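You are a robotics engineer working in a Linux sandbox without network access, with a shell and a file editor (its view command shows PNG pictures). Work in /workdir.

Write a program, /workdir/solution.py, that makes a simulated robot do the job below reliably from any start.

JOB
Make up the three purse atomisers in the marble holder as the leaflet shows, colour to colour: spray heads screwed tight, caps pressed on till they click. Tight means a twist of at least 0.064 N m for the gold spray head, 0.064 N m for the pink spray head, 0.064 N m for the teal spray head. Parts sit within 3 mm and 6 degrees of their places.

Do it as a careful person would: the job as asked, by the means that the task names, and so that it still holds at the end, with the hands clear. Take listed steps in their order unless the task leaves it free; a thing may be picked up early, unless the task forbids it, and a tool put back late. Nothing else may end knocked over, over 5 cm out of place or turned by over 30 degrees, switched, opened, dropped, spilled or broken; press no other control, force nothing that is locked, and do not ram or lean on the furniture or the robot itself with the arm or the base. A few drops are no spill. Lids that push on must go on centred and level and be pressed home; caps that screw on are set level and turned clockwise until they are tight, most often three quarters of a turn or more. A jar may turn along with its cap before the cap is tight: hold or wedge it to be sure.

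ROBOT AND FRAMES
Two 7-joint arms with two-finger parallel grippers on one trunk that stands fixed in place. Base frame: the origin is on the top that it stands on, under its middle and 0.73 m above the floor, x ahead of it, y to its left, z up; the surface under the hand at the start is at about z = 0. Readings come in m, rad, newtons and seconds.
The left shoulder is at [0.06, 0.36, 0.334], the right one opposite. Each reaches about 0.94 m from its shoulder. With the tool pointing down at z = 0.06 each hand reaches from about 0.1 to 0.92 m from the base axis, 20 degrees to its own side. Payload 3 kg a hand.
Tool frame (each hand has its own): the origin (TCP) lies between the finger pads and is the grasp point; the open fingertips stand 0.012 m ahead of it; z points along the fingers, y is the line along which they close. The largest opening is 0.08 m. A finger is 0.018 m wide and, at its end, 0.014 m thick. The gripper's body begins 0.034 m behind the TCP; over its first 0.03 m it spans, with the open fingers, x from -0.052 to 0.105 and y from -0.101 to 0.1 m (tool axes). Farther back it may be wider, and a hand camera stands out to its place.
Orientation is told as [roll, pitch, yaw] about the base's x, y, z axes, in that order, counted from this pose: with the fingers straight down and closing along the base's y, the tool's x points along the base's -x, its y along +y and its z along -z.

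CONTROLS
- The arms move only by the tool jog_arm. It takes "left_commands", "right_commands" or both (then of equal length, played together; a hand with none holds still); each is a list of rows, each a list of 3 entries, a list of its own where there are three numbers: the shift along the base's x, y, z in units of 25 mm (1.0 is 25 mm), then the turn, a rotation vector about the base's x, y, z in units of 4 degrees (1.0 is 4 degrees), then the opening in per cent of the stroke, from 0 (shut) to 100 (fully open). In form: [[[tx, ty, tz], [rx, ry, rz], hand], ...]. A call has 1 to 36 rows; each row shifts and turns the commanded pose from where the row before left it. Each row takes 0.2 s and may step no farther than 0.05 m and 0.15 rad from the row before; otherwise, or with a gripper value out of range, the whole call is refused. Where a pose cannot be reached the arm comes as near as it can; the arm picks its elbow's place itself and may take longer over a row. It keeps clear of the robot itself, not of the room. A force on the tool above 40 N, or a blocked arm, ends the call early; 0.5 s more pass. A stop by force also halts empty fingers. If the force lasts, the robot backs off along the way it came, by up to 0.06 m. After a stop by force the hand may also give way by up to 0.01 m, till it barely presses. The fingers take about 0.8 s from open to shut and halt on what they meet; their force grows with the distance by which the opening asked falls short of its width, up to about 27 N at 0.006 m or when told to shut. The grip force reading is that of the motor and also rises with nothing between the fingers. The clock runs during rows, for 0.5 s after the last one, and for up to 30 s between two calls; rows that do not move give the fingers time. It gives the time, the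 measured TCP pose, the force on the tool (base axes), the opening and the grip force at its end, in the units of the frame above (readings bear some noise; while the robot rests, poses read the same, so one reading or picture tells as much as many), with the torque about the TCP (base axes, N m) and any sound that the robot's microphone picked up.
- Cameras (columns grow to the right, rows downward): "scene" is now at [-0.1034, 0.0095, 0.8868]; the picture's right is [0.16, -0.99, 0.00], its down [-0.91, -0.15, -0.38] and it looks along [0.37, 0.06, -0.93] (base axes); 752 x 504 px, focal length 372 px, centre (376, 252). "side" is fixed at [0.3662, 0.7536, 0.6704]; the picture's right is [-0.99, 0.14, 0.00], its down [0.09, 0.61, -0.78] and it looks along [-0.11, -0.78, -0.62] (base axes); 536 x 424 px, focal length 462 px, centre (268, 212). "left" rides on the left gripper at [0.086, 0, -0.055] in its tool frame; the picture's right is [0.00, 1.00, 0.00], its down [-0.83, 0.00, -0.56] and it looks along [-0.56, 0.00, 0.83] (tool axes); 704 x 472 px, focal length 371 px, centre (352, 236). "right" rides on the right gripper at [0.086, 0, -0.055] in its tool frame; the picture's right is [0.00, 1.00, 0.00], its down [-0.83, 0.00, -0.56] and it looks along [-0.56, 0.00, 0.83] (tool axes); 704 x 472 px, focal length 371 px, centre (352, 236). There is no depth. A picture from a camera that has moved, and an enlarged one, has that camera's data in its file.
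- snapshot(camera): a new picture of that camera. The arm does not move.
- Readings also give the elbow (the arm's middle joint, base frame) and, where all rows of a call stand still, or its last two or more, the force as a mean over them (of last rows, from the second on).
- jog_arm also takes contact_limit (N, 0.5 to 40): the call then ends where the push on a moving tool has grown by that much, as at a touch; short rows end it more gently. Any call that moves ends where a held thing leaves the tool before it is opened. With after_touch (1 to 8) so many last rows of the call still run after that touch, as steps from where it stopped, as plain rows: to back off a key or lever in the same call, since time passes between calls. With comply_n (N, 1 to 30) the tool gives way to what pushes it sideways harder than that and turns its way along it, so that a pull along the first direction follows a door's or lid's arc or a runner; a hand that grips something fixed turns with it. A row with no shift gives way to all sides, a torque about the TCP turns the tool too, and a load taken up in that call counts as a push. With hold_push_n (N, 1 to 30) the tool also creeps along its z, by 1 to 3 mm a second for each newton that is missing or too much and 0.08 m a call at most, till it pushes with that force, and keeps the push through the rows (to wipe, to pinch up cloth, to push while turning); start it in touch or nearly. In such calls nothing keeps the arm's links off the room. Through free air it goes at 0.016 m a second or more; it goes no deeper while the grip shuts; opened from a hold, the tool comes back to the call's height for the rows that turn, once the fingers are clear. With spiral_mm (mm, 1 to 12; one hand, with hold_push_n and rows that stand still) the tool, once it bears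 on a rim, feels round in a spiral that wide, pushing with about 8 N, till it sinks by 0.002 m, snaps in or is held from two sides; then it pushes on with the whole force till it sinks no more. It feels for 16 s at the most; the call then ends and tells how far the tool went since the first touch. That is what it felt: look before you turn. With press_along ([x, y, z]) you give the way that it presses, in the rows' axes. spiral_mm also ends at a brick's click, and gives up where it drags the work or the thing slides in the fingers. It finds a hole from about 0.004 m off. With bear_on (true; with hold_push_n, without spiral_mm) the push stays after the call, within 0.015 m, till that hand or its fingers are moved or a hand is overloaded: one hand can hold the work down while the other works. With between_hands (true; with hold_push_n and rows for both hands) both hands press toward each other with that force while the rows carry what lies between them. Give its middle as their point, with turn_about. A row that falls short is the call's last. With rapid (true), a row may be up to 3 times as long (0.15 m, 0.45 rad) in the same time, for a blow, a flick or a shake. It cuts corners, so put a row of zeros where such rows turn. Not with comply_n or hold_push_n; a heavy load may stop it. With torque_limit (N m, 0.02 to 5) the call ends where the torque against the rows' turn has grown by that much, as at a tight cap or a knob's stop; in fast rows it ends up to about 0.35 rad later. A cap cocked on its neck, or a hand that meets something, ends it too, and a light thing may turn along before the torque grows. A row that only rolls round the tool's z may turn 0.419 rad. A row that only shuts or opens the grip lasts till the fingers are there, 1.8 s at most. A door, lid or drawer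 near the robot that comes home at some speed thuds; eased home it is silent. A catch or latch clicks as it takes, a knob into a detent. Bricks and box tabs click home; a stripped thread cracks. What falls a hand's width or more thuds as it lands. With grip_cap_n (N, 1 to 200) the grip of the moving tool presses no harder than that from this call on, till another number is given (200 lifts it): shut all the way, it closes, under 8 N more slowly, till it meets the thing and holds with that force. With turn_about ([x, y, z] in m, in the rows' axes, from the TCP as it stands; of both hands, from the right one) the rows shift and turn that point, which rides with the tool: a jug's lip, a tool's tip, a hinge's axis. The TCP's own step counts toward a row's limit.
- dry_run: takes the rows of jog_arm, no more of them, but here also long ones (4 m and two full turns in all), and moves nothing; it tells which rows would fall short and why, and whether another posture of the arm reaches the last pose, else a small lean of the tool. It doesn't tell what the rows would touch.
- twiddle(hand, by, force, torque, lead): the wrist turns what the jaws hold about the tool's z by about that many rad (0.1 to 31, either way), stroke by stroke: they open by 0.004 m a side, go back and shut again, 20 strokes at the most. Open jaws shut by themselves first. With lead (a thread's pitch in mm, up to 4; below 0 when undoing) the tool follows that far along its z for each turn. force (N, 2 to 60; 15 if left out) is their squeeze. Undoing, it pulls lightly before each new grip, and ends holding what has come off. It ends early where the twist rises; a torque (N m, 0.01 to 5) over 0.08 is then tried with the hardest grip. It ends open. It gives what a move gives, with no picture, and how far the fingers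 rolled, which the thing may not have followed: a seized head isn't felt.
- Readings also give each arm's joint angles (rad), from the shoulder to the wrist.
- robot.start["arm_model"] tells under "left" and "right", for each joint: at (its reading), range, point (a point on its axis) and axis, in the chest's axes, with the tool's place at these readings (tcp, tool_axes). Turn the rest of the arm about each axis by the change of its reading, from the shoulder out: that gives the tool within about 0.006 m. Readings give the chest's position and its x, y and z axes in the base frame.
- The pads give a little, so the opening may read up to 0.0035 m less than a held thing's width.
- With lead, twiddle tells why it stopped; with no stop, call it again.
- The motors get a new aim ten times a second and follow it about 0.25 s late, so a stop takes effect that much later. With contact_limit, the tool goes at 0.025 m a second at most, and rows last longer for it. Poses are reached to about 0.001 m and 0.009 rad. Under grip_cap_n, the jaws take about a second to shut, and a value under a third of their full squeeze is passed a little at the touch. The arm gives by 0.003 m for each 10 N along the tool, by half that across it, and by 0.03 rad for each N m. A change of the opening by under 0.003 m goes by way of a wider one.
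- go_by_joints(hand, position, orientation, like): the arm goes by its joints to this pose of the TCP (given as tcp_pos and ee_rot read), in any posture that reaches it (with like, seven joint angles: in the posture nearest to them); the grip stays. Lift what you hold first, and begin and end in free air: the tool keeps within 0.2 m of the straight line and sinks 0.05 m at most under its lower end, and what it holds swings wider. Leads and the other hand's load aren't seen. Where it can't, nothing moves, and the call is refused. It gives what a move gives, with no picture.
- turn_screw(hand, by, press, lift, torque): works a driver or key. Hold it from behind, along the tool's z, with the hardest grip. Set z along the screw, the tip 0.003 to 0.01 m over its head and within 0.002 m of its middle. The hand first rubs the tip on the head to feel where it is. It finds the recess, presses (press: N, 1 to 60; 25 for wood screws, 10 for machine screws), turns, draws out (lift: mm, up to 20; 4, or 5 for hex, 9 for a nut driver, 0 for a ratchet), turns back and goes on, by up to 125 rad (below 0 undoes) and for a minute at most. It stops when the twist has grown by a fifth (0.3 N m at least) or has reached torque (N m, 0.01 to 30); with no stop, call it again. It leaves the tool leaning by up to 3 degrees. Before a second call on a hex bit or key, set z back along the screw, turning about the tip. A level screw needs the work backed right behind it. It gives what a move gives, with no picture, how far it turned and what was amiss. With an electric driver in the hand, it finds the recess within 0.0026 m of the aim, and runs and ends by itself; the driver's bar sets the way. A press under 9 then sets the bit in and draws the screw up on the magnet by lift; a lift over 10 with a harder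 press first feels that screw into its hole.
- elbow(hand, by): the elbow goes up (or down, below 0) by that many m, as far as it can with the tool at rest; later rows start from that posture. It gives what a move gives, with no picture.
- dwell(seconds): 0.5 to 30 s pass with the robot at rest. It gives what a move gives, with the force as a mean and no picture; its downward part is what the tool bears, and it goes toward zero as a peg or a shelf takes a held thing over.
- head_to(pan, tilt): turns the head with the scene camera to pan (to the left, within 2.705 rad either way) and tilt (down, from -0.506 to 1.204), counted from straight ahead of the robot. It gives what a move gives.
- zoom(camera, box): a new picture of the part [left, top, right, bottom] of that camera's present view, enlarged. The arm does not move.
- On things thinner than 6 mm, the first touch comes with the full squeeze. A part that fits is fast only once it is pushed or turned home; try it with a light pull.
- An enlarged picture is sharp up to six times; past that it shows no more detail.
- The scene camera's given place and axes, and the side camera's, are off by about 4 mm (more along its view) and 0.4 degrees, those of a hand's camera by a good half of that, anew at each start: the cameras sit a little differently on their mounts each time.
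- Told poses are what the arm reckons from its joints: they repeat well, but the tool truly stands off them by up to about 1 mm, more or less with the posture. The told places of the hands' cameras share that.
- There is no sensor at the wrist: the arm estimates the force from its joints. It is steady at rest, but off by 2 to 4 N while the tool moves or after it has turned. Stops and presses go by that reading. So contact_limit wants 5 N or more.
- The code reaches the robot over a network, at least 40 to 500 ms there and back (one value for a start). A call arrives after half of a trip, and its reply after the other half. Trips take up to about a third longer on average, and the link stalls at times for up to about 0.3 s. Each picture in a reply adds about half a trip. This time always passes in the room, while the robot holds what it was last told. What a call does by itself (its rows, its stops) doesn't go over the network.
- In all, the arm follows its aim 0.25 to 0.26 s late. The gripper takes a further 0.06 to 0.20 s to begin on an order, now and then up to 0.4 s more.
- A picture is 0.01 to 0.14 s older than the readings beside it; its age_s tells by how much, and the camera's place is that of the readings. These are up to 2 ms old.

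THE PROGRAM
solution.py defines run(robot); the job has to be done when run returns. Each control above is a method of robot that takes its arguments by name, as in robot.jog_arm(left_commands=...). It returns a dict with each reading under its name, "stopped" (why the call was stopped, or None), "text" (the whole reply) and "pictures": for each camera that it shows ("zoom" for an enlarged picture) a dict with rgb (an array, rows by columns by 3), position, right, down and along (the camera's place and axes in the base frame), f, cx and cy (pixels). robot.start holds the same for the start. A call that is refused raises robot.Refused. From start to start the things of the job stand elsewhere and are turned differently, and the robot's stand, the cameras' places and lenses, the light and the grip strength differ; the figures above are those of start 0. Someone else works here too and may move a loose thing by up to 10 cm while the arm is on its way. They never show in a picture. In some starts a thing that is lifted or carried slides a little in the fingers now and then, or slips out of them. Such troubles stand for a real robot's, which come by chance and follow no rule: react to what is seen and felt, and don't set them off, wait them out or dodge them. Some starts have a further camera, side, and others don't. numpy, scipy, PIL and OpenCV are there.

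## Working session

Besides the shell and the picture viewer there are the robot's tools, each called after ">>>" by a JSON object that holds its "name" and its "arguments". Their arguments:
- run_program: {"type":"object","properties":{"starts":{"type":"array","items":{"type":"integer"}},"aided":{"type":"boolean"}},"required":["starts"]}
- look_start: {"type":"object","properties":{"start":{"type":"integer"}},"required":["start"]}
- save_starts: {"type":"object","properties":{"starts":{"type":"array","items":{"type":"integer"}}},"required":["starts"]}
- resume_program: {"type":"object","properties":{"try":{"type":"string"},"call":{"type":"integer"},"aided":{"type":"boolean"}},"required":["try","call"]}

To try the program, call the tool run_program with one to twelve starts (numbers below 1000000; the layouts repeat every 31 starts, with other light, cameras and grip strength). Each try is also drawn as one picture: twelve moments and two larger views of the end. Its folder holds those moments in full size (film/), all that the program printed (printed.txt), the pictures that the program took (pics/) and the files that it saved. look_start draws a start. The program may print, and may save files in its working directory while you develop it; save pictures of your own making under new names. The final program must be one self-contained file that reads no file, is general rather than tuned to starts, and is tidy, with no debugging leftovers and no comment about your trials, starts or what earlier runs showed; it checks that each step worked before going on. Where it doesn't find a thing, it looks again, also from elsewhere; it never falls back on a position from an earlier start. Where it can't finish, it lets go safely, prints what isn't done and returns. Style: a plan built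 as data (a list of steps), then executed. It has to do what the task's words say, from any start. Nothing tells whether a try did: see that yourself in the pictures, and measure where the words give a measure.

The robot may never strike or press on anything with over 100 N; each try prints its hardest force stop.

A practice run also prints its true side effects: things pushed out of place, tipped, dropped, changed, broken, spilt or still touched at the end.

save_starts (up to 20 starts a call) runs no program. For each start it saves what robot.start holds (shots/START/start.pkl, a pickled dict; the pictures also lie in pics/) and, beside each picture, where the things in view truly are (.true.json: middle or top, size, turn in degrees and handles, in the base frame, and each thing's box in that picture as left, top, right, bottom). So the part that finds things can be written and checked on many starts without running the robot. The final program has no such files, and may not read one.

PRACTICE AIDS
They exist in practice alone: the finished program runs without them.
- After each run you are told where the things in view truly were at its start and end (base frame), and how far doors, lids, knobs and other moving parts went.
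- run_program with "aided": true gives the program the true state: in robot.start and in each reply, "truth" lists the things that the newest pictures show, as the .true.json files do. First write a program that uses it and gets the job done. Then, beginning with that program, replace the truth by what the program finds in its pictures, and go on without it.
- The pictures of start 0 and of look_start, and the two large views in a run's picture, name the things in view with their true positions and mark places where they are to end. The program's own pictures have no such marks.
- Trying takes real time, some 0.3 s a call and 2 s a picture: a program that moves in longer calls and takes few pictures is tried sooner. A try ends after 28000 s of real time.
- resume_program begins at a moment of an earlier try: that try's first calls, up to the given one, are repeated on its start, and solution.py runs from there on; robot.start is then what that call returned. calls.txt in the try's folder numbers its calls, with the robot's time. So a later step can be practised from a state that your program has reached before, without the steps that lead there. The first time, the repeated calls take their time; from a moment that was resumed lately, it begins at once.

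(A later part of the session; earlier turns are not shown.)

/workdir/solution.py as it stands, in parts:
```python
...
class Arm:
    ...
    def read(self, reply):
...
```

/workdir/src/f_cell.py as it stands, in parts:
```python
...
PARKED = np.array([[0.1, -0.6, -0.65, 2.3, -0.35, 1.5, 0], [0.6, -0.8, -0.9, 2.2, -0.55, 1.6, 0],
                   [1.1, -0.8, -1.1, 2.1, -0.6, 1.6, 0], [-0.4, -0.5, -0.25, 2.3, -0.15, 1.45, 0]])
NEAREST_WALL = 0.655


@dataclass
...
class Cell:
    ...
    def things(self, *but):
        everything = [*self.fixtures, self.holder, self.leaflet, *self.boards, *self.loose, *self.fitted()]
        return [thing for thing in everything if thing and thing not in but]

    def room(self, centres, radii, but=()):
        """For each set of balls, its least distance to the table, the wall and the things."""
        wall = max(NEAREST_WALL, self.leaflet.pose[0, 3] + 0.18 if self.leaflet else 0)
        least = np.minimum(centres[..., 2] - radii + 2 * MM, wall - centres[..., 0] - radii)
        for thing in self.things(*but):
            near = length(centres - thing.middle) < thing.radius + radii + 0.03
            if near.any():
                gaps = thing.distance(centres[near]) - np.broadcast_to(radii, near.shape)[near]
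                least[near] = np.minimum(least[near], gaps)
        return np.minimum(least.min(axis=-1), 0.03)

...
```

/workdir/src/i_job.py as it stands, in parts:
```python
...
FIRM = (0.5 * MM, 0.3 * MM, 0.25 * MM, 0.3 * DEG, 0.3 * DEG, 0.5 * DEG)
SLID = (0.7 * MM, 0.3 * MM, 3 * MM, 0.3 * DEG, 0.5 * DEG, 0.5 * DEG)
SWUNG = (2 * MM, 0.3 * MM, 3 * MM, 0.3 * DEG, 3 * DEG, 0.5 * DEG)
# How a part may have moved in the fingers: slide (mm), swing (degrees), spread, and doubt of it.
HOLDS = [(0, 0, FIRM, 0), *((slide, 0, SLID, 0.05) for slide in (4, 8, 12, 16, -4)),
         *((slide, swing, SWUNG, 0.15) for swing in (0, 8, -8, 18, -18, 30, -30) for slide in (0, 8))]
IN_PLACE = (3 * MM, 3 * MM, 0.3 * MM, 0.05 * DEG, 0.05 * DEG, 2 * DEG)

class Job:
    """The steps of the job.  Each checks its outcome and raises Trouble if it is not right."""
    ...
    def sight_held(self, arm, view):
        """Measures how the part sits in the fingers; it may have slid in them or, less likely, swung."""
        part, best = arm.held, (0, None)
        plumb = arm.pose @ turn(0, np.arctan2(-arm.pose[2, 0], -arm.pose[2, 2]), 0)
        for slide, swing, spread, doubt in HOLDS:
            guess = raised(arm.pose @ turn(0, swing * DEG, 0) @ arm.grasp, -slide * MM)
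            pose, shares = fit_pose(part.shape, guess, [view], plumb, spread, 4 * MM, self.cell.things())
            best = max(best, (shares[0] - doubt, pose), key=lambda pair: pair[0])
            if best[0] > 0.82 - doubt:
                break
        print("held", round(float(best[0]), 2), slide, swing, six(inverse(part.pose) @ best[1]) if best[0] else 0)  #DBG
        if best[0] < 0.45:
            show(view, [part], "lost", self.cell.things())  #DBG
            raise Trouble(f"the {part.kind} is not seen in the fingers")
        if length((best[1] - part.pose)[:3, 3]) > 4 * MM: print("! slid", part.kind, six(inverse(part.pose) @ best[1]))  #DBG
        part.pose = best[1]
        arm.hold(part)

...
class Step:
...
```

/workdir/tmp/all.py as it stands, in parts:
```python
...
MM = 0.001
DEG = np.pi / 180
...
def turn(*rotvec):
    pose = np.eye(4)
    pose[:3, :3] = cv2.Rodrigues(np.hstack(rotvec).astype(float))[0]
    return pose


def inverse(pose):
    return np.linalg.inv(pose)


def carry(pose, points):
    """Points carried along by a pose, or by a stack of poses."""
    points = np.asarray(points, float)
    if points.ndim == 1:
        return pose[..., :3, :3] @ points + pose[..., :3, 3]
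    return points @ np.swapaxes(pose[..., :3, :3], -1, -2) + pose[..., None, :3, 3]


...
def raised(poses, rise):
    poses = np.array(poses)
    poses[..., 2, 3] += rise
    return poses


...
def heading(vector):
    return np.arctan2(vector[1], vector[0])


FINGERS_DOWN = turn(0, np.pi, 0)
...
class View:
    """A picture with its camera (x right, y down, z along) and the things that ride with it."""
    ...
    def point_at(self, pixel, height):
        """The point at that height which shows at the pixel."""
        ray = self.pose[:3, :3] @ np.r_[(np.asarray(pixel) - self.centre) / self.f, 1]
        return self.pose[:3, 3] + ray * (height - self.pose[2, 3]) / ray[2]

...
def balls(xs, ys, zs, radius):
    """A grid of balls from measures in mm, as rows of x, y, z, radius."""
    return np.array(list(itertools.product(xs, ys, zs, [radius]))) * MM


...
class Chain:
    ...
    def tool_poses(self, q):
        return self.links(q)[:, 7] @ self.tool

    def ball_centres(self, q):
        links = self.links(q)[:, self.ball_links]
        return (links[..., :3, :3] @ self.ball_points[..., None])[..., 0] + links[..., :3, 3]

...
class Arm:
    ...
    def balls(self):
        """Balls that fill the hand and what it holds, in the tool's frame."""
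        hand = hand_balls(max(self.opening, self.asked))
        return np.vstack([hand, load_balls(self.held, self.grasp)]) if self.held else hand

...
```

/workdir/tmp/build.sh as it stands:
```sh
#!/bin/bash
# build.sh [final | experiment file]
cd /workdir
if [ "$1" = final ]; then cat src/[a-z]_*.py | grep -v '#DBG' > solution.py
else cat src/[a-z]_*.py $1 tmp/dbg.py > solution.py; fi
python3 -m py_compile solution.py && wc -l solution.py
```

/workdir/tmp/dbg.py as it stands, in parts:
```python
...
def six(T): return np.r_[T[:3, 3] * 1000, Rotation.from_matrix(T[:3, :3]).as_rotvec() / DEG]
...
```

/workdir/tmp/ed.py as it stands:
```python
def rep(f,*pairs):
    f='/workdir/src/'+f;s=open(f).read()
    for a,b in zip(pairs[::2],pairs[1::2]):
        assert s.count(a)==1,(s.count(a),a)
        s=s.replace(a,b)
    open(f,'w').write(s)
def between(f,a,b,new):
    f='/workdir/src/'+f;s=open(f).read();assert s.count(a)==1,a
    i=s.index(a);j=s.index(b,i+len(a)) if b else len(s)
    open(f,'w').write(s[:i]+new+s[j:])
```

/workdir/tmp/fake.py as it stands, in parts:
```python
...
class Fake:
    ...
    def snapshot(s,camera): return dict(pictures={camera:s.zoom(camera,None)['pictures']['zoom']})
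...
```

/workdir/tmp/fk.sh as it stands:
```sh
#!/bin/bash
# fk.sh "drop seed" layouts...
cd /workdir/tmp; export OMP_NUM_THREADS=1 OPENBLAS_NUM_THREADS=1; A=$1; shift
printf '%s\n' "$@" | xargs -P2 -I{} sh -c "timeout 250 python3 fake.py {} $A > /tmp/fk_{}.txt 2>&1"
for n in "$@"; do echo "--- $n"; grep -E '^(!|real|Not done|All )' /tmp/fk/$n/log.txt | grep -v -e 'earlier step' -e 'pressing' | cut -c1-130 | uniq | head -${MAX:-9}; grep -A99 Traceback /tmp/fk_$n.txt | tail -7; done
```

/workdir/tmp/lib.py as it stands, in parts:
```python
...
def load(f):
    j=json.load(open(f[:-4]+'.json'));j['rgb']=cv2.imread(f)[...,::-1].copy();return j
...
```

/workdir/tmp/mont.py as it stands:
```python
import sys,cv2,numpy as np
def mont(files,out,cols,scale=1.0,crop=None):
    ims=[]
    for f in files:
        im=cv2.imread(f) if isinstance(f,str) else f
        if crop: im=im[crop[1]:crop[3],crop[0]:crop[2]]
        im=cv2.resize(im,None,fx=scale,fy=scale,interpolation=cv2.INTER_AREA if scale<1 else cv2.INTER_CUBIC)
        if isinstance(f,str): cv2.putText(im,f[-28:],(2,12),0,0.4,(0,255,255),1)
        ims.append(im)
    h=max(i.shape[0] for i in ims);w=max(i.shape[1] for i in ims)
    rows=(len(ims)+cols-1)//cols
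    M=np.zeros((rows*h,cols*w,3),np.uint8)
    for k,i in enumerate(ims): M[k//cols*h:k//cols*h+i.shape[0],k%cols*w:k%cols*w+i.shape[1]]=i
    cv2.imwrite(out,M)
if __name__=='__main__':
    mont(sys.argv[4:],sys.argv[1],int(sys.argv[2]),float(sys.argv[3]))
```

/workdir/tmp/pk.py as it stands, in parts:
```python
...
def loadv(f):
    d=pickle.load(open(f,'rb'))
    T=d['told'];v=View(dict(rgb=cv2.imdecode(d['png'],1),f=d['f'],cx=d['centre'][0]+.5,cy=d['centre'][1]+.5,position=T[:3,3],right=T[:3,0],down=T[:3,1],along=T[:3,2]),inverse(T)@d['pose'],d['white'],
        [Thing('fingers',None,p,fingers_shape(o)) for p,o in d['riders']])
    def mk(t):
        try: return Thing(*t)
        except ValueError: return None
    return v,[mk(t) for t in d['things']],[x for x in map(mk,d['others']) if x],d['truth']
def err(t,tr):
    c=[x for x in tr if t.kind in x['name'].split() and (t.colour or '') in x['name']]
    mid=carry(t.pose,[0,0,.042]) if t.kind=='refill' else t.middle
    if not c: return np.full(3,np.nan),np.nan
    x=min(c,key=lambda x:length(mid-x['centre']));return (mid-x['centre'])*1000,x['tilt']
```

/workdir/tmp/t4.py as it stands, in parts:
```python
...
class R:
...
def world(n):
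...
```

```bash
cd /workdir; grep -n -B12 -A3 "met something" runs/024_start185/log.txt | cut -c1-330; sed -n 164,174p runs/024_start185/calls.txt; echo; grep -n -E "^take|^held|^!" runs/024_start172/log.txt | sed -n 6,22p | cut -c1-170; ls runs/024_start172/*lost*.jpg; python3 tmp/mont.py /tmp/a.png 2 0.8 runs/024_start172/*lost*.jpg
```

```text
138-base [np.float64(0.9367696302989978)]
139-   None refill at [358.3  23.3 124.1] tilt 0.1 | err [ 0.3 -0.7  0.1] true tilt 0 yaw 2.0
140-   teal case at [358.1  23.4  42.8] tilt 0.1 | err [ 0.1 -0.6 -0.2] true tilt 0 dyaw -0.7
141-change 0.43 miss [-0.13 -0.12  0.25 -0.02  0.22 -0.35]
142-    #164 t269.4 jog_arm r {'contact_limit': 7} p[359.1  24.9  92.5] F[0.9, 0.0, 0.7] M[-0.12, 0.24, 0.0] o16.4 g15.8 ["stopped in row 29 (right hand): the force on the tool changed by as much as was asked; the commanded pose now lies on the row's line, as far along as the tool got"]
143-    #165 t270.7 jog_arm r {'contact_limit': 7} p[359.1  24.8  92.5] F[0.5, -0.2, 0.1] M[0.16, 0.02, 0.17] o16.4 g15.2 ["stopped in row 3 (right hand): the force on the tool changed by as much as was asked; the commanded pose now lies on the row's line, as far along as the tool got"]
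144-short 7.6
145-seat [np.float64(0.6830745420751289)] [-0.29  0.51  0.23 -0.3   0.22 -0.  ]
146-   None refill at [358.3  24.1  54.2] tilt 0.5 | err [-0.7 -0.9  0.2] true tilt 0 yaw 3.0
147-== fit the head of the gold atomiser 168
148-    #171 t281.6 go_by_joints l {} p[560.9 291.  492.2] F[-2.4, -0.8, 0.3] M[0.07, -0.28, 0.24] o80.1 g0.1 ['stops so far: 1, the hardest at 40 N', 'stopped (left hand): the force on the tool passed its limit at 40 N (the readings are from after the stop); the commanded pose is now the measured one']
149-    #172 t283.2 go_by_joints l {} p[392.  598.2 427.6] F[-1.3, 0.5, 0.0] M[-0.07, -0.25, 0.0] o80.1 g0.0 ['stops so far: 1, the hardest at 40 N']
150:! 172 fit the head of the gold atomiser the left arm met something on its way
151-    #173 t284.6 jog_arm r {} p[ 392.6 -597.7  427.3] F[2.0, 3.0, -3.0] M[-1.44, -0.14, 0.51] o39.5 g0.0 ['stops so far: 1, the hardest at 40 N']
152-    #174 t286.2 go_by_joints r {} p[ 348.1 -614.4  407.5] F[3.0, 4.7, -4.7] M[-1.72, 0.16, 0.73] o39.5 g0.2 ['stops so far: 1, the hardest at 40 N']
153-    #175 t287.7 go_by_joints l {} p[348.2 614.  407.2] F[-1.2, -0.8, 0.4] M[0.01, -0.29, 0.03] o80.1 g0.0 ['stops so far: 1, the hardest at 40 N']
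164 269.4 s jog_arm
165 270.7 s jog_arm
166 272.0 s jog_arm
167 273.4 s jog_arm
168 273.5 s zoom
169 276.9 s go_by_joints
170 279.8 s go_by_joints
171 281.6 s go_by_joints
172 283.2 s go_by_joints
173 284.6 s jog_arm
174 286.2 s go_by_joints

55:held 0.85 0 0 [ 0.3   0.05  0.05  0.06 -0.13  0.02]
66:take right [ 0.   -0.52 73.95  7.85 -7.85 89.75] 0.86
71:held 0.41 8 -30 [ 0.16 -1.61 -0.65  0.03 -0.09  0.01]
72:! 94 fit the case of the teal atomiser the case is not seen in the fingers
89:held 0.42 8 -30 [ 0.15 -1.68 -0.67 -0.02 -0.07 -0.01]
90:! 105 fit the case of the teal atomiser the case is not seen in the fingers
123:! look at [0.46 0.12 0.03] True
125:take right [ 0.  0. 50.  0. -0. -0.] 0.86
130:held 0.97 0 0 [-0.19  0.05  0.    0.02  0.18 -0.03]
135:held 0.96 0 0 [ 0.06  0.06 -0.05  0.04  0.03 -0.1 ]
145:take right [  0.   0.  76.   0.  -0. 105.] 0.94
150:held 0.97 0 0 [-0.19 -0.36  0.21 -0.31  0.03 -0.01]
155:held 0.93 0 0 [ 0.07 -0.27  0.1  -0.13 -0.04 -0.  ]
166:take right [  0.  -0.  76.   0.  -0. 105.] 0.94
171:held 0.89 0 0 [-0.49 -0.05  0.35 -0.36  0.11 -0.  ]
176:held 0.9 0 0 [ 0.08 -0.15  0.08 -0.07 -0.04 -0.01]
187:take right [  0.   0.  76.   0.  -0. 120.] 0.64
runs/024_start172/v094_011_lost.jpg
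runs/024_start172/v105_013_lost.jpg
```

View /tmp/a.png

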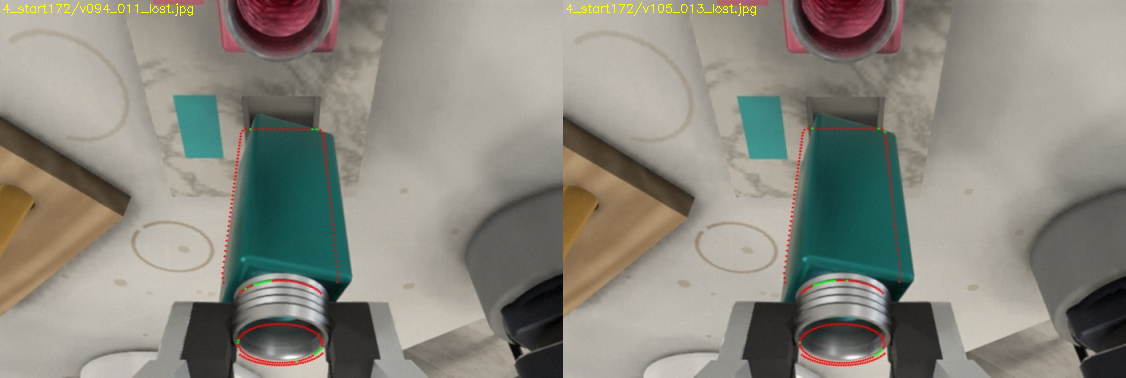

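```bash
cd /workdir; sed -n 64,71p runs/024_start172/log.txt | cut -c1-220; grep "teal case at" runs/024_start172/log.txt | head -5; ls runs/024_start185/pics | grep -v zoom | grep png | head -20; ls runs/024_start185/film;  python3 tmp/mont.py /tmp/a.png 2 0.8 runs/024_start185/film/00* runs/024_start185/film/05* shots/30/pics/000_s*.png
```

```text
   pink case at [237.3  -7.2  42.9] tilt 0.5 | err [-0.7  0.8 -0.1] true tilt 0 dyaw 0.5
== fit the case of the teal atomiser 78
take right [ 0.   -0.52 73.95  7.85 -7.85 89.75] 0.86
   teal case at [173.4 254.8  34.9] tilt 0.0 | err [-0.6 -0.2 -0.1] true tilt 0 dyaw -0.1
    #88 t170.7 jog_arm r {'contact_limit': 8} p[174.1 254.8  73.3] F[-0.7, 0.7, 0.0] M[0.0, 0.06, 0.0] o38.4 g0.1 
    #89 t172.3 jog_arm r {'grip_cap_n': 200} p[174.4 254.7  73.9] F[-0.4, 0.0, 1.8] M[0.08, 0.04, -0.04] o22.8 g31.2 
    #93 t181.5 jog_arm r {'contact_limit': 8} p[194.2  36.7 122.6] F[-0.6, -0.4, 1.1] M[-0.01, -0.09, 0.04] o22.8 g30.6 
held 0.41 8 -30 [ 0.16 -1.61 -0.65  0.03 -0.09  0.01]
  0.70 teal case at [173.7 255.4  35. ] tilt 0.0 | err [-0.3  0.4 -0. ] true tilt 0 dyaw 0.1
   teal case at [173.4 254.8  34.9] tilt 0.0 | err [-0.6 -0.2 -0.1] true tilt 0 dyaw -0.1
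  0.73 teal case at [458.8 116.3  35. ] tilt 0.0 | err [-0.2  0.3 -0. ] true tilt 0 dyaw -3.8
  0.73 teal case at [458.2 116.6  34.9] tilt 0.0 | err [-0.8  0.6 -0.1] true tilt 0 dyaw -0.8
   teal case at [458.8 116.8  34.9] tilt 0.1 | err [-0.2  0.8 -0.1] true tilt 0 dyaw 0.2
000_left.png
000_right.png
000_scene.png
000_side.png
00_0s.png
01_27s.png
02_77s.png
03_104s.png
04_152s.png
05_191s.png
06_271s.png
07_335s.png
08_512s.png
09_645s.png
10_862s.png
11_907s.png
```

View /tmp/a.png

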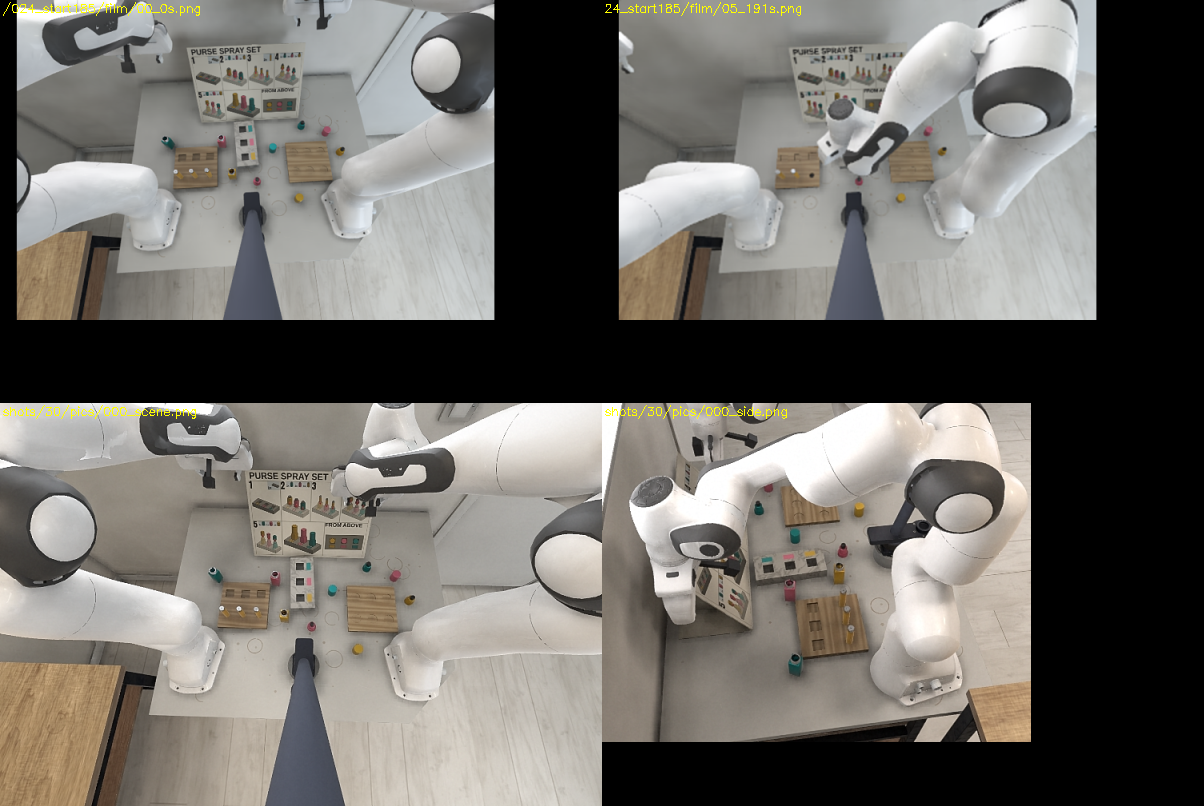

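```bash
cd /workdir/tmp; cat > x22.py <<'E'
def exp(job):
    for arm in job.cell.arms:
        b = arm.balls(); c = carry(arm.pose, b[:, :3]); k = (c[:, 0] + b[:, 3]).argmax()
        L = arm.chain.ball_centres(arm.q[None])[0]
        print("!", arm.side, arm.q, six(arm.pose @ FINGERS_DOWN), "max x", (c[:, 0] + b[:, 3]).max(), b[k] * 1000, (L[:, 0] + arm.chain.ball_radii).max())
    for cam in ("side", "scene"):
        cv2.imwrite(cam + ".png", job.robot.snapshot(camera=cam)["pictures"][cam]["rgb"][..., ::-1])
def make_plan(): return [Step("x", exp)]
Job.clear_hands = lambda s: None
E
./build.sh tmp/x22.py
```

```text
1871 solution.py
```

>>> {"name": "resume_program", "arguments": {"try": "024_start185", "call": 171, "aided": true}}

```text
start 185: the program ran to its end; ended at 283 s after 5 calls; force stops 1, the hardest at 40 N; side effects: none; picture: runs/025_start185/film.png
truly, at the start (base frame, m): marble holder middle [0.297, 0.013, 0.015], turned 3.0 degrees; gold atomiser case middle [0.165, 0.069, 0.035], turned -6.0 degrees; perfume refill middle [0.17, 0.271, 0.046], turned -90.0 degrees; pink atomiser case middle [0.305, 0.108, 0.035], turned -10.0 degrees; perfume refill middle [0.17, 0.215, 0.046], turned -90.0 degrees; teal atomiser case middle [0.313, 0.326, 0.035], turned -117.0 degrees; perfume refill middle [0.17, 0.159, 0.046], turned -90.0 degrees; gold spray head middle [0.243, -0.371, 0.022], turned 57.0 degrees; gold atomiser cap middle [0.06, -0.176, 0.019], turned -140.0 degrees; pink spray head middle [0.137, -0.024, 0.022], turned 22.0 degrees; pink atomiser cap middle [0.335, -0.326, 0.019], turned 110.0 degrees; teal spray head middle [0.372, -0.227, 0.022], turned 12.0 degrees; teal atomiser cap middle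 [0.27, -0.095, 0.019], turned -36.0 degrees; purse spray leaflet middle [0.51, -0.01, 0.133], turned -90.0 degrees; refill board middle [0.21, 0.215, 0.008], turned -90.0 degrees
truly, at the end (base frame, m): marble holder middle [0.297, 0.013, 0.015], turned 3.0 degrees; gold atomiser case middle [0.234, 0.018, 0.043], turned -87.0 degrees; perfume refill middle [0.359, 0.025, 0.054], turned 3.0 degrees; pink atomiser case middle [0.297, 0.021, 0.043], turned -87.0 degrees; perfume refill middle [0.297, 0.021, 0.054], turned -28.0 degrees; teal atomiser case middle [0.358, 0.024, 0.043], turned -177.0 degrees; perfume refill middle [0.233, 0.018, 0.054], turned 5.0 degrees; gold spray head middle [0.243, -0.371, 0.022], turned 57.0 degrees; gold atomiser cap middle [0.06, -0.176, 0.019], turned -140.0 degrees; pink spray head middle [0.137, -0.024, 0.022], turned 22.0 degrees; pink atomiser cap middle [0.335, -0.326, 0.019], turned 110.0 degrees; teal spray head middle [0.372, -0.227, 0.022], turned 12.0 degrees; teal atomiser cap middle [0.27, -0.095, 0.019], turned -36.0 degrees
! left [ 0.75 -0.25 -0.43  1.94 -0.43  1.41 -0.2 ] [560.9  291.3  492.4   18.39  -2.77 -33.3 ] max x 0.6218809955489689 [-11.  93. -42.   8.] 0.5888792383315871
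! right [ 0.55 -0.76 -0.88  2.2  -0.51  1.58 -0.04] [ 392.4  -598.1   426.8     3.05    4.41   -4.81] max x 0.4531677144847765 [   0.   55. -135.   46.] 0.4613032051183717
All three atomisers are made up.
real 4 cpu 1
```

```bash
cd /workdir; python3 tmp/mont.py /tmp/a.png 2 1 runs/025_start185/side.png runs/025_start185/scene.png
```

```text
(no output)
```

View /tmp/a.png

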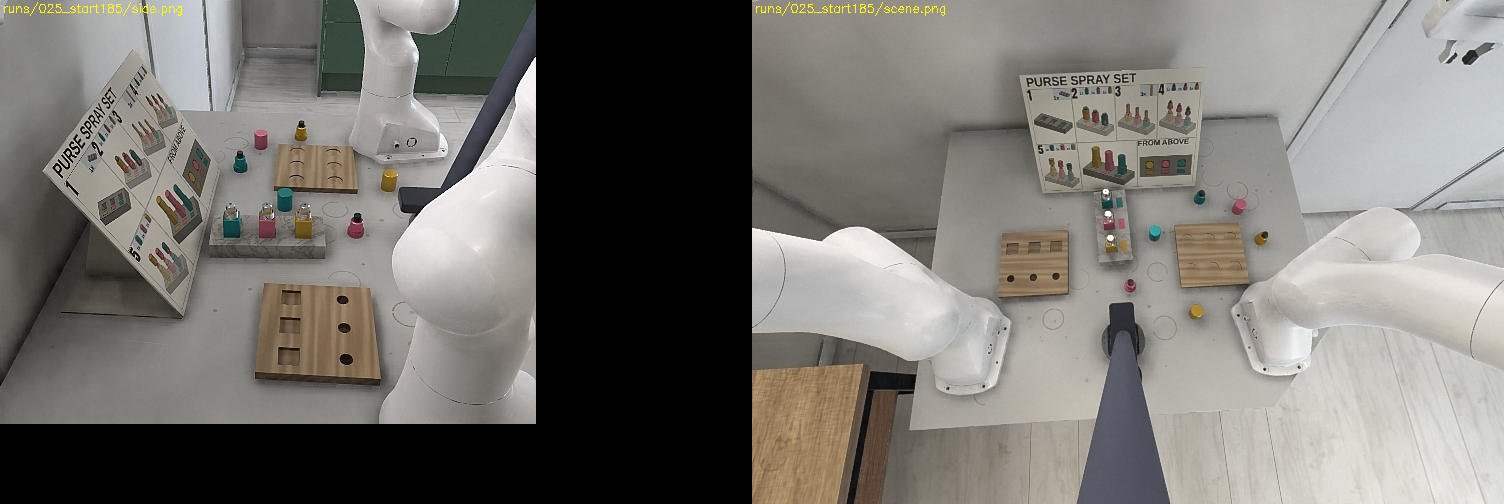

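```bash
cd /workdir/tmp; cat > x22.py <<'E'
def exp(job):
    for i, (pan, t) in enumerate(((0.45, 0.5), (-0.5, 0.5))):
        job.robot.head_to(pan=pan, tilt=t)
        p = job.robot.snapshot(camera="scene")["pictures"]["scene"]
        cv2.imwrite(f"s{i}.png", p["rgb"][..., ::-1]); pickle.dump(p, open(f"s{i}.pkl", "wb"))
    cv2.imwrite("s2.png", job.robot.snapshot(camera="left")["pictures"]["left"]["rgb"][..., ::-1])
def make_plan(): return [Step("x", exp)]
Job.clear_hands = lambda s: None
E
./build.sh tmp/x22.py
```

```text
1870 solution.py
```

>>> {"name": "resume_program", "arguments": {"try": "024_start185", "call": 171, "aided": true}}

```text
start 185: the program ran to its end; ended at 286 s after 8 calls; force stops 1, the hardest at 40 N; side effects: none; picture: runs/026_start185/film.png
truly, at the start (base frame, m): marble holder middle [0.297, 0.013, 0.015], turned 3.0 degrees; gold atomiser case middle [0.165, 0.069, 0.035], turned -6.0 degrees; perfume refill middle [0.17, 0.271, 0.046], turned -90.0 degrees; pink atomiser case middle [0.305, 0.108, 0.035], turned -10.0 degrees; perfume refill middle [0.17, 0.215, 0.046], turned -90.0 degrees; teal atomiser case middle [0.313, 0.326, 0.035], turned -117.0 degrees; perfume refill middle [0.17, 0.159, 0.046], turned -90.0 degrees; gold spray head middle [0.243, -0.371, 0.022], turned 57.0 degrees; gold atomiser cap middle [0.06, -0.176, 0.019], turned -140.0 degrees; pink spray head middle [0.137, -0.024, 0.022], turned 22.0 degrees; pink atomiser cap middle [0.335, -0.326, 0.019], turned 110.0 degrees; teal spray head middle [0.372, -0.227, 0.022], turned 12.0 degrees; teal atomiser cap middle [0.27, -0.095, 0.019], turned -36.0 degrees; purse spray leaflet middle [0.51, -0.01, 0.133],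 turned -90.0 degrees; refill board middle [0.21, 0.215, 0.008], turned -90.0 degrees
truly, at the end (base frame, m): marble holder middle [0.297, 0.013, 0.015], turned 3.0 degrees; gold atomiser case middle [0.234, 0.018, 0.043], turned -87.0 degrees; perfume refill middle [0.359, 0.025, 0.054], turned 3.0 degrees; pink atomiser case middle [0.297, 0.021, 0.043], turned -87.0 degrees; perfume refill middle [0.297, 0.021, 0.054], turned -28.0 degrees; teal atomiser case middle [0.358, 0.024, 0.043], turned -177.0 degrees; perfume refill middle [0.233, 0.018, 0.054], turned 5.0 degrees; gold spray head middle [0.243, -0.371, 0.022], turned 57.0 degrees; gold atomiser cap middle [0.06, -0.176, 0.019], turned -140.0 degrees; pink spray head middle [0.137, -0.024, 0.022], turned 22.0 degrees; pink atomiser cap middle [0.335, -0.326, 0.019], turned 110.0 degrees; teal spray head middle [0.372, -0.227, 0.022], turned 12.0 degrees; teal atomiser cap middle [0.27, -0.095, 0.019], turned -36.0 degrees
All three atomisers are made up.
real 9 cpu 1
```

```bash
cd /workdir; python3 tmp/mont.py /tmp/a.png 2 1 runs/026_start185/s[012].png
```

```text
(no output)
```

View /tmp/a.png

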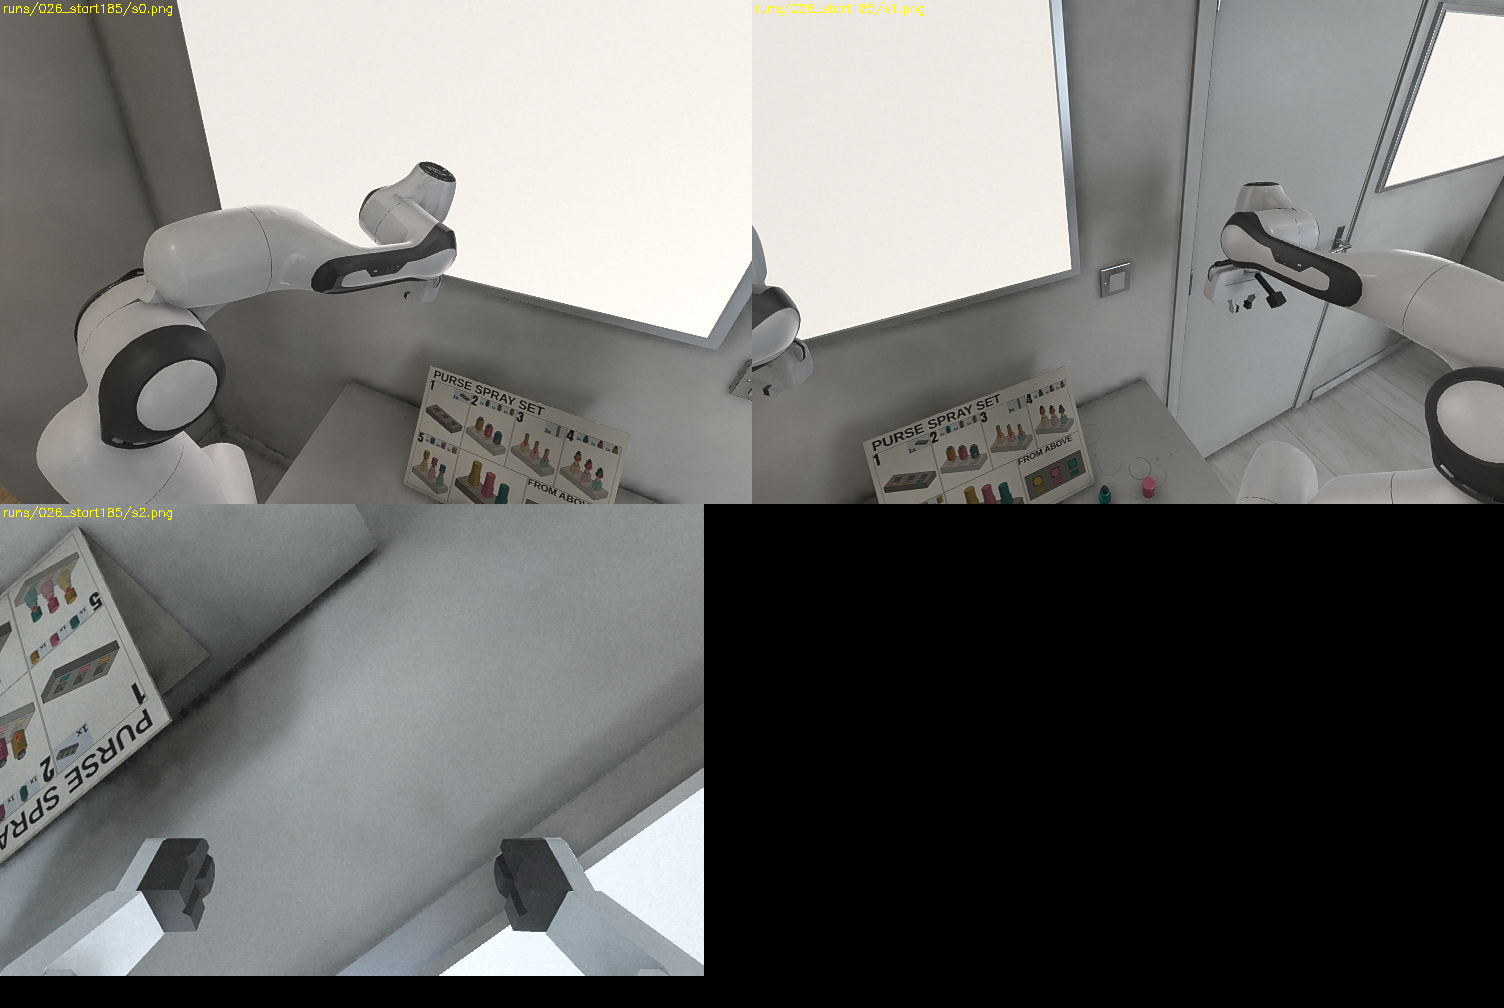

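```bash
cd /workdir/tmp; cat > t20.py <<'E'
from plot import *
import pickle
v=View(pickle.load(open('/workdir/runs/026_start185/s0.pkl','rb')))
print(v.point_at((215,425),-0.73), v.point_at((347,382),0))
v=View(pickle.load(open('/workdir/runs/026_start185/s1.pkl','rb')))
for x in (.625,):
    for px in ((1071-752,269),):
        r=v.point_at(px,0)-v.pose[:3,3];print(v.pose[:3,3]+r*(x-v.pose[0,3])/r[0])
job=world(30);a=job.cell.arms[0]
C=a.chain.ball_centres(PARKED);R=a.chain.ball_radii
print((C+R[:,None]).max(1),(C-R[:,None]).min(1));print(a.chain.tool_poses(PARKED)[:,:3,3])
E
python3 t20.py; cat t4.py; sed -n 1,30p plot.py | cut -c1-200
```

```text
[ 0.658  1.303 -0.73 ] [0.636 0.488 0.   ]
[ 0.625 -0.277  0.496]
[[0.43  0.713 0.758]
 [0.461 0.726 0.721]
 [0.564 0.676 0.701]
 [0.424 0.686 0.779]] [[-0.157  0.223  0.122]
 [-0.165  0.236  0.122]
 [-0.093  0.264  0.122]
 [-0.125  0.229  0.122]]
[[0.348 0.614 0.407]
 [0.392 0.597 0.427]
 [0.485 0.505 0.403]
 [0.346 0.614 0.422]]
# offline feasibility of upright layouts
from lib import *
class R:
    Refused=KeyError
    def __init__(s,n): s.start=pickle.load(open(f'/workdir/shots/{n}/start.pkl','rb'))
def world(n):
    job=Job(R(n));c=job.cell
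    for x in truth(n):
        w=x['name'].split();k='board' if 'board' in w else w[-1];col=w[0] if w[0] in COLOURS else None
        p=np.array(x['centre']);Y=turn(0,0,x['yaw']*DEG)
        if k=='leaflet':
            t=Thing(k,None,Y);t.pose=shift(p[:2],0)@Y@shift(0,-0.088,0);c.leaflet=t
            v=View(job.robot.start['pictures']['scene']);v.white=white_of(v.rgb);l=find_leaflet(v,paint_maps(v))
            if l and 0: print(six(inverse(t.pose)@l.pose))
        elif k=='holder': c.holder=Thing(k,None,shift(p[:2],0)@Y)
        elif k=='board': c.boards.append(Thing(k,None,shift(p[:2],0)@Y))
        else:
            Y=turn(0,0,{0:176,1:-60,9:122,11:8,19:-62,20:-115,22:0}.get(n%31,x['yaw'])*DEG) if x['tilt']>20 else Y
            t=Thing(k,col,Y@turn(0,x['tilt']*DEG,0));t.pose=shift(p-t.middle)@t.pose;c.loose.append(t)
    for a in c.arms: a.q=PARKED[0].copy()
    return job
if __name__=='__main__':
  for n in map(int,sys.argv[1:]):
    job=world(n);c=job.cell;t0=time.time();out=[]
    for kind,col in itertools.product(KINDS,COLOURS):
        ps=[p for p in c.loose if (p.kind,p.colour)==part_key(kind,col)]
        w=None
        for p in ps:
            w=job.grips.fitting_ways(p,col);w=w and (w[0].grip,w)
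            if w: break
        if not ps: p=Thing(kind,col,np.eye(4));out.append('?')
        else:
            c.loose.remove(p)
            out.append(f"{w[1][0].arm.side[0]}{180-tilt(w[0])/DEG:.0f}/{w[1][0].cost:.1f}"+("" if w[1][0].parked[0]==.1 else f"p{w[1][0].parked[0]}") if w else f'NONE({col} {kind} {tilt(p.pose)/DEG:.0f})')
        p.pose=c.seat(kind,col);c.stacks[col].append(p)
        if kind=='head':
            hand=swept(hand_balls(.04),np.linspace(0,1.6,7))
            for h in (.026,.0165):
                tools=tools_on('head',[p.pose],shift(0,0,h)@FINGERS_DOWN)
                st=c.stations(c.arms,tools,hand,c.rises(tools,hand),but=c.stacks[col]);out[-1]+=f's{len(st)}'
            p.pose=raised(p.pose,-.003)
    print(n,' '.join(out),round(time.time()-t0),flush=True)
from t4 import *
def top(job,extra=(),hands=(),S=1100):
    im=np.full((int(.85*S),int(1.05*S),3),255,np.uint8)
    px=lambda p:np.c_[(.55-p[:,1])*S,(.72-p[:,0])*S].astype(np.int32)
    C={'gold':(0,180,230),'pink':(150,100,255),'teal':(140,140,0),None:(150,150,150),'amber':(0,120,200),'wood':(150,200,230),'silver':(200,200,200),'black':(0,0,0),'hollow':(50,50,50)}
    for t in [*job.cell.things(),*extra]:
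        for s in t.shape: cv2.polylines(im,[cv2.convexHull(px(carry(t.pose,s.corners)))],True,C[s.paint],2 if s.paint else 1)
    for T,b in hands:
        for p,r in zip(px(carry(T,b[:,:3])),b[:,3]): cv2.circle(im,tuple(map(int,p)),int(r*S),(255,0,0),1)
    return im
if __name__=='__main__':
    cv2.imwrite('a.png',np.vstack([np.hstack([top(world(n),S=600) for n in r]) for r in ((2,14),(1,3))]))
```

```bash
cd /workdir/tmp; python3 - <<'E'
from ed import *
rep('f_cell.py','''NEAREST_WALL = 0.655
''','''NEAREST_WALL = 0.655
WALL_FITTINGS = 0.07        # how far window frames and the like may stand out, higher up
''','''        """For each set of balls, its least distance to the table, the wall and the things."""
        wall = max(NEAREST_WALL, self.leaflet.pose[0, 3] + 0.18 if self.leaflet else 0)
        least = np.minimum(centres[..., 2] - radii + 2 * MM, wall - centres[..., 0] - radii)
''','''        """For each set of balls, its least distance to the table, the room's bounds and the things."""
        x, y, z = np.moveaxis(centres, -1, 0)
        wall = max(NEAREST_WALL, self.leaflet.pose[0, 3] + 0.18 if self.leaflet else 0)
        wall -= np.clip(z + radii - 0.25, 0, WALL_FITTINGS)
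        least = np.min([z + 2 * MM, wall - x, x + 0.4, 0.85 - np.abs(y)], axis=0) - radii
''')
between('i_job.py','# How a part may have moved','IN_PLACE','''SPUN = (1 * MM, 0.5 * MM, 1 * MM, 0.5 * DEG, 0.5 * DEG, 8 * DEG)
# How a part may have moved in the fingers: slide (mm), swing and spin (degrees), spread, and doubt of it.
HOLDS = [(0, 0, 0, FIRM, 0), *((slide, 0, 0, SLID, 0.05) for slide in (4, 8, 12, 16, -4)),
         *((slide, swing, 0, SWUNG, 0.15) for swing in (0, 8, -8, 18, -18, 30, -30) for slide in (0, 8)),
         *((0, 0, spin, SPUN, 0.15) for spin in (10, -10, 25, -25))]
''')
rep('i_job.py','''it may have slid in them or, less likely, swung."""''','''it may have slid in them or, less likely, turned."""''',
'''        for slide, swing, spread, doubt in HOLDS:
            guess = raised(arm.pose @ turn(0, swing * DEG, 0) @ arm.grasp, -slide * MM)
''','''        for slide, swing, spin, spread, doubt in HOLDS:
            guess = raised(arm.pose @ turn(0, swing * DEG, 0) @ arm.grasp @ turn(0, 0, spin * DEG), -slide * MM)
''','2), slide, swing, six','2), slide, swing, spin, six')
E
./build.sh; cat pk.py; cat > t21.py <<'E'
from pk import *
from types import SimpleNamespace as N
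for f in sys.argv[1:]:
    v,d=load(f)[:2] if 0 else (None,None)
E
cat t9.py | head -30
```

```text
1867 solution.py
from lib import *
def loadv(f):
    d=pickle.load(open(f,'rb'))
    T=d['told'];v=View(dict(rgb=cv2.imdecode(d['png'],1),f=d['f'],cx=d['centre'][0]+.5,cy=d['centre'][1]+.5,position=T[:3,3],right=T[:3,0],down=T[:3,1],along=T[:3,2]),inverse(T)@d['pose'],d['white'],
        [Thing('fingers',None,p,fingers_shape(o)) for p,o in d['riders']])
    def mk(t):
        try: return Thing(*t)
        except ValueError: return None
    return v,[mk(t) for t in d['things']],[x for x in map(mk,d['others']) if x],d['truth']
def err(t,tr):
    c=[x for x in tr if t.kind in x['name'].split() and (t.colour or '') in x['name']]
    mid=carry(t.pose,[0,0,.042]) if t.kind=='refill' else t.middle
    if not c: return np.full(3,np.nan),np.nan
    x=min(c,key=lambda x:length(mid-x['centre']));return (mid-x['centre'])*1000,x['tilt']
from pk import *
import lib
from types import SimpleNamespace as NS
lib.show=lambda *a:0; lib.six=six
rows={};bad=[]
for f in sorted(glob.glob('/workdir/runs/'+(sys.argv[1] if len(sys.argv)>1 else '012')+'_*/*align.pkl')):
    v,(p,b),o,tr=loadv(f);T=v.riders[0].pose;R=T[:3,:3]
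    cur=inverse(T)@p.pose
    g=min([inverse(grips_on(p.kind,[l])[0][1]) for l in FITTING_LEANS],key=lambda g:length(g[:3,2]-cur[:3,2]));g=g@turn(0,0,round(heading((inverse(g)@cur)[:,0])/(np.pi/2))*np.pi/2)
    lean=round(np.arccos(-g[2,2])/DEG)
    p.pose=T@g;arm=NS(held=p,pose=T,grasp=g,hold=lambda p:0);log=[];lib.print=lambda *a:log.append(a)
    try: Job.sight_held(NS(cell=NS(things=lambda:[b,*o])),arm,v)
    except Trouble: pass
    mouth=shift(b.middle[:2] if b.kind!='holder' else p.pose[:2,3],MEASURES[p.kind].mouth)
    b.pose,sh=fit_pose(b.shape,b.pose,[v],mouth,IN_PLACE,5*MM,[p,*o])
    e,t=err(p,tr);eb,_=err(b,tr);e=R.T@e;eb=R.T@eb;G=six(inverse(g)@inverse(T)@p.pose)
    if abs(tilt(p.pose)/DEG-t)>1.7 or abs(e).max()>1.9: print(f[14:],p.colour,p.kind,lean,e.round(1),f'{tilt(p.pose)/DEG:.1f}/{t}',log[0][1:-1]);bad.append(f);cv2.imwrite(f'/tmp/bad{len(bad)}.png',draw(v,[p]))
    else: rows.setdefault((p.kind,lean),[]).append(np.r_[e,eb[:2],(e-eb)[:2],tilt(p.pose)/DEG-t,log[0][1],sh[0]])
for k,r in rows.items(): print(k,len(r),np.mean(r,0).round(2),'\n   sd',np.std(r,0).round(2),'min share',np.min(r,0)[-2:])
```

```bash
cd /workdir/tmp; cat > t21.py <<'E'
from pk import *
import lib
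from types import SimpleNamespace as NS
lib.show=lambda *a:0; lib.six=six
for f in sys.argv[1:]:
    v,(p,),o,tr=loadv(f);T=v.riders[0].pose
    arm=NS(held=p,pose=T,grasp=inverse(T)@p.pose,hold=lambda p:0)
    Job.sight_held(NS(cell=NS(things=lambda:o)),arm,v);print(err(p,tr),heading(p.pose[:,0])/DEG,[x['yaw'] for x in tr if 'teal atomiser case' in x['name']])
E
python3 t21.py ../runs/024_start172/*lost.pkl; export OMP_NUM_THREADS=1 OPENBLAS_NUM_THREADS=1; (python3 t4.py $(seq 0 15) > /tmp/o1.txt & python3 t4.py $(seq 16 30) > /tmp/o2.txt; wait); cat /tmp/o1.txt /tmp/o2.txt | grep -o -E '^[0-9]+|NONE\([^)]*\)|s0' | tr '\n' ' '; ./fk.sh "0 0" 30 7 0 1 3 26
```

```text
held 0.66 0 0 -25 [ -0.564  -2.284  -0.591   0.069   0.349 -17.755]
(array([-1.104,  0.439, -1.018]), 1) 25.729102969233526 [-154.0]
held 0.68 0 0 10 [ -0.524  -2.341  -0.51    0.1     0.377 -17.581]
(array([-1.348,  0.412, -1.134]), 1) 25.75980723537252 [-154.0]
0 NONE(gold head 100) 1 NONE(pink cap 90) 2 NONE(gold case 0) 3 4 5 NONE(gold head 0) 6 7 8 9 NONE(teal cap 90) 10 11 NONE(teal cap 90) 12 13 14 15 16 17 18 19 NONE(gold head 101) 20 NONE(gold case 90) 21 NONE(gold head 101) 22 NONE(teal case 68) 23 24 25 26 27 28 29 30 --- 30
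All three atomisers are made up.
real 30 cpu 30
--- 7
All three atomisers are made up.
real 29 cpu 29
--- 0
! moving gold head 101 to 101 lean 90
All three atomisers are made up.
real 47 cpu 47
--- 1
! moving pink cap 90 to 90 lean -37
All three atomisers are made up.
real 44 cpu 44
--- 3
All three atomisers are made up.
real 29 cpu 29
--- 26
All three atomisers are made up.
real 31 cpu 31
```

```bash
cd /workdir/tmp; grep -E '^(!|All)' ../runs/015_start2/log.txt | cut -c1-120; ./fk.sh "0 0" 2 5 9 11 19 20 21 22 24 17 4 28 15 23
```

```text
! moving None refill 0 to 0 lean 0
! moving gold case 0 to 0 lean -30
! stuck case gold 20.3
! stuck case pink 18.9
! slid refill [ 1.46  1.97 -3.21 -0.31 -0.05  0.03]
! slid head [-0.75  0.18 -7.28  0.12  0.26 -0.01]
All three atomisers are made up.
--- 2
! moving None refill 0 to 0 lean 0
! moving gold case 0 to 0 lean -30
All three atomisers are made up.
real 56 cpu 56
--- 5
! moving pink cap 0 to 0 lean 0
All three atomisers are made up.
real 38 cpu 38
--- 9
! moving teal cap 90 to 90 lean -69
! look at [ 0.21 -0.04  0.02] True
All three atomisers are made up.
real 48 cpu 48
--- 11
! moving teal cap 90 to 90 lean -90
! look at [0.37 0.02 0.02] True
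All three atomisers are made up.
real 45 cpu 45
--- 19
! FAKE falls short
! moving gold head 101 to 101 lean -90
All three atomisers are made up.
real 43 cpu 42
--- 20
! moving gold case 90 to 0 lean 70
All three atomisers are made up.
real 39 cpu 39
--- 21
! moving gold head 101 to 101 lean 110
All three atomisers are made up.
real 39 cpu 39
--- 22
! moving None refill 0 to 0 lean 0
! slid refill [-0.04  2.48 -3.3   0.33  0.02 -0.  ]
! slid refill [ 2.1  -1.13 -3.39 -0.13 -0.24 -0.  ]
! slid refill [ 1.51  1.79 -3.46  0.13 -0.18 -0.  ]
All three atomisers are made up.
real 63 cpu 62
--- 24
All three atomisers are made up.
real 28 cpu 29
--- 17
All three atomisers are made up.
real 28 cpu 28
--- 4
All three atomisers are made up.
real 28 cpu 28
--- 28
All three atomisers are made up.
real 31 cpu 31
--- 15
All three atomisers are made up.
real 30 cpu 30
--- 23
All three atomisers are made up.
real 29 cpu 29
```

```bash
cd /workdir; grep -h -o -E "heard:[^']*" runs/02[34]_*/log.txt | sed -E 's/[0-9.]+/N/g' | sort | uniq -c | sort -rn | head; tmp/build.sh final; awk 'length>120{print FILENAME": "FNR": "length": "$0}' solution.py; python3 -m pyflakes solution.py 2>&1 | head; python3 - <<'E'
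import ast,re,collections
s=open('solution.py').read();t=ast.parse(s)
words=collections.Counter(re.findall(r'\w+',s))
names=set()
for n in ast.walk(t):
    if isinstance(n,(ast.FunctionDef,ast.ClassDef)): names.add(n.name)
    if isinstance(n,ast.Name) and isinstance(n.ctx,ast.Store): names.add(n.id)
    if isinstance(n,ast.Attribute) and isinstance(n.ctx,ast.Store): names.add(n.attr)
loads={n.id for n in ast.walk(t) if isinstance(n,ast.Name) and isinstance(n.ctx,ast.Load)}|{n.attr for n in ast.walk(t) if isinstance(n,ast.Attribute) and isinstance(n.ctx,ast.Load)}
print('unused',names-loads)
for f in ast.walk(t):
    if isinstance(f,ast.FunctionDef):
        st={n.id for n in ast.walk(f) if isinstance(n,ast.Name) and isinstance(n.ctx,ast.Store)}|{a.arg for a in f.args.args}
        ld={n.id for n in ast.walk(f) if isinstance(n,ast.Name) and isinstance(n.ctx,ast.Load)}
        if st-ld-{'_','self'}: print(f.name,st-ld)
import builtins
al={n.id for n in ast.walk(t) if isinstance(n,ast.Name) and isinstance(n.ctx,ast.Load)}
args={a.arg for a in ast.walk(t) if isinstance(a,ast.arg)}
print('undefined',al-names-args-set(dir(builtins)))
print(len(re.findall(r'\n\n\n\n',s)), [m for m in re.findall(r'[^\n]*\n\n(?=# ------)',s) if m.strip()])
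E
```

```text
     51 heard: snap
      1 heard: thud
1777 solution.py
solution.py: 1239: 121:         drawings = Thing("drawings", None, cell.leaflet.pose, [Block(None, (-205, 205), (0, 1), (25, 290), frame=SHEET)])
solution.py: 1332: 122:     heights = (0.015, 0.035, 0.05) if part.kind == "case" else (0.015, 0.04, 0.065) if part.kind == "refill" else (0.019,)
solution.py: 1335: 121:             for skew, side, way, lean, height in itertools.product(skews, (1, -1), (90, -90), (0, -22, 22, 42), heights)]
solution.py: 1428: 122:         for spot, yaw, lean, roll in itertools.product(filling[:5:2], range(0, 360, 90), (0, 20, -20, -40), (0, 20, -20)):
solution.py: 1441: 123:                     if cell.hand_room(np.array([shift(share * pull) @ tool for share in shares]), hand, [part]).min() > MM:
python3.13: No module named pyflakes
unused {'_'}
undefined {'cached_property', 'trouble', 'Rotation', 'dataclass', 're', 'itertools', 'np', 'replace', 'cache', 'ConvexHull', 'cv2'}
0 []
```

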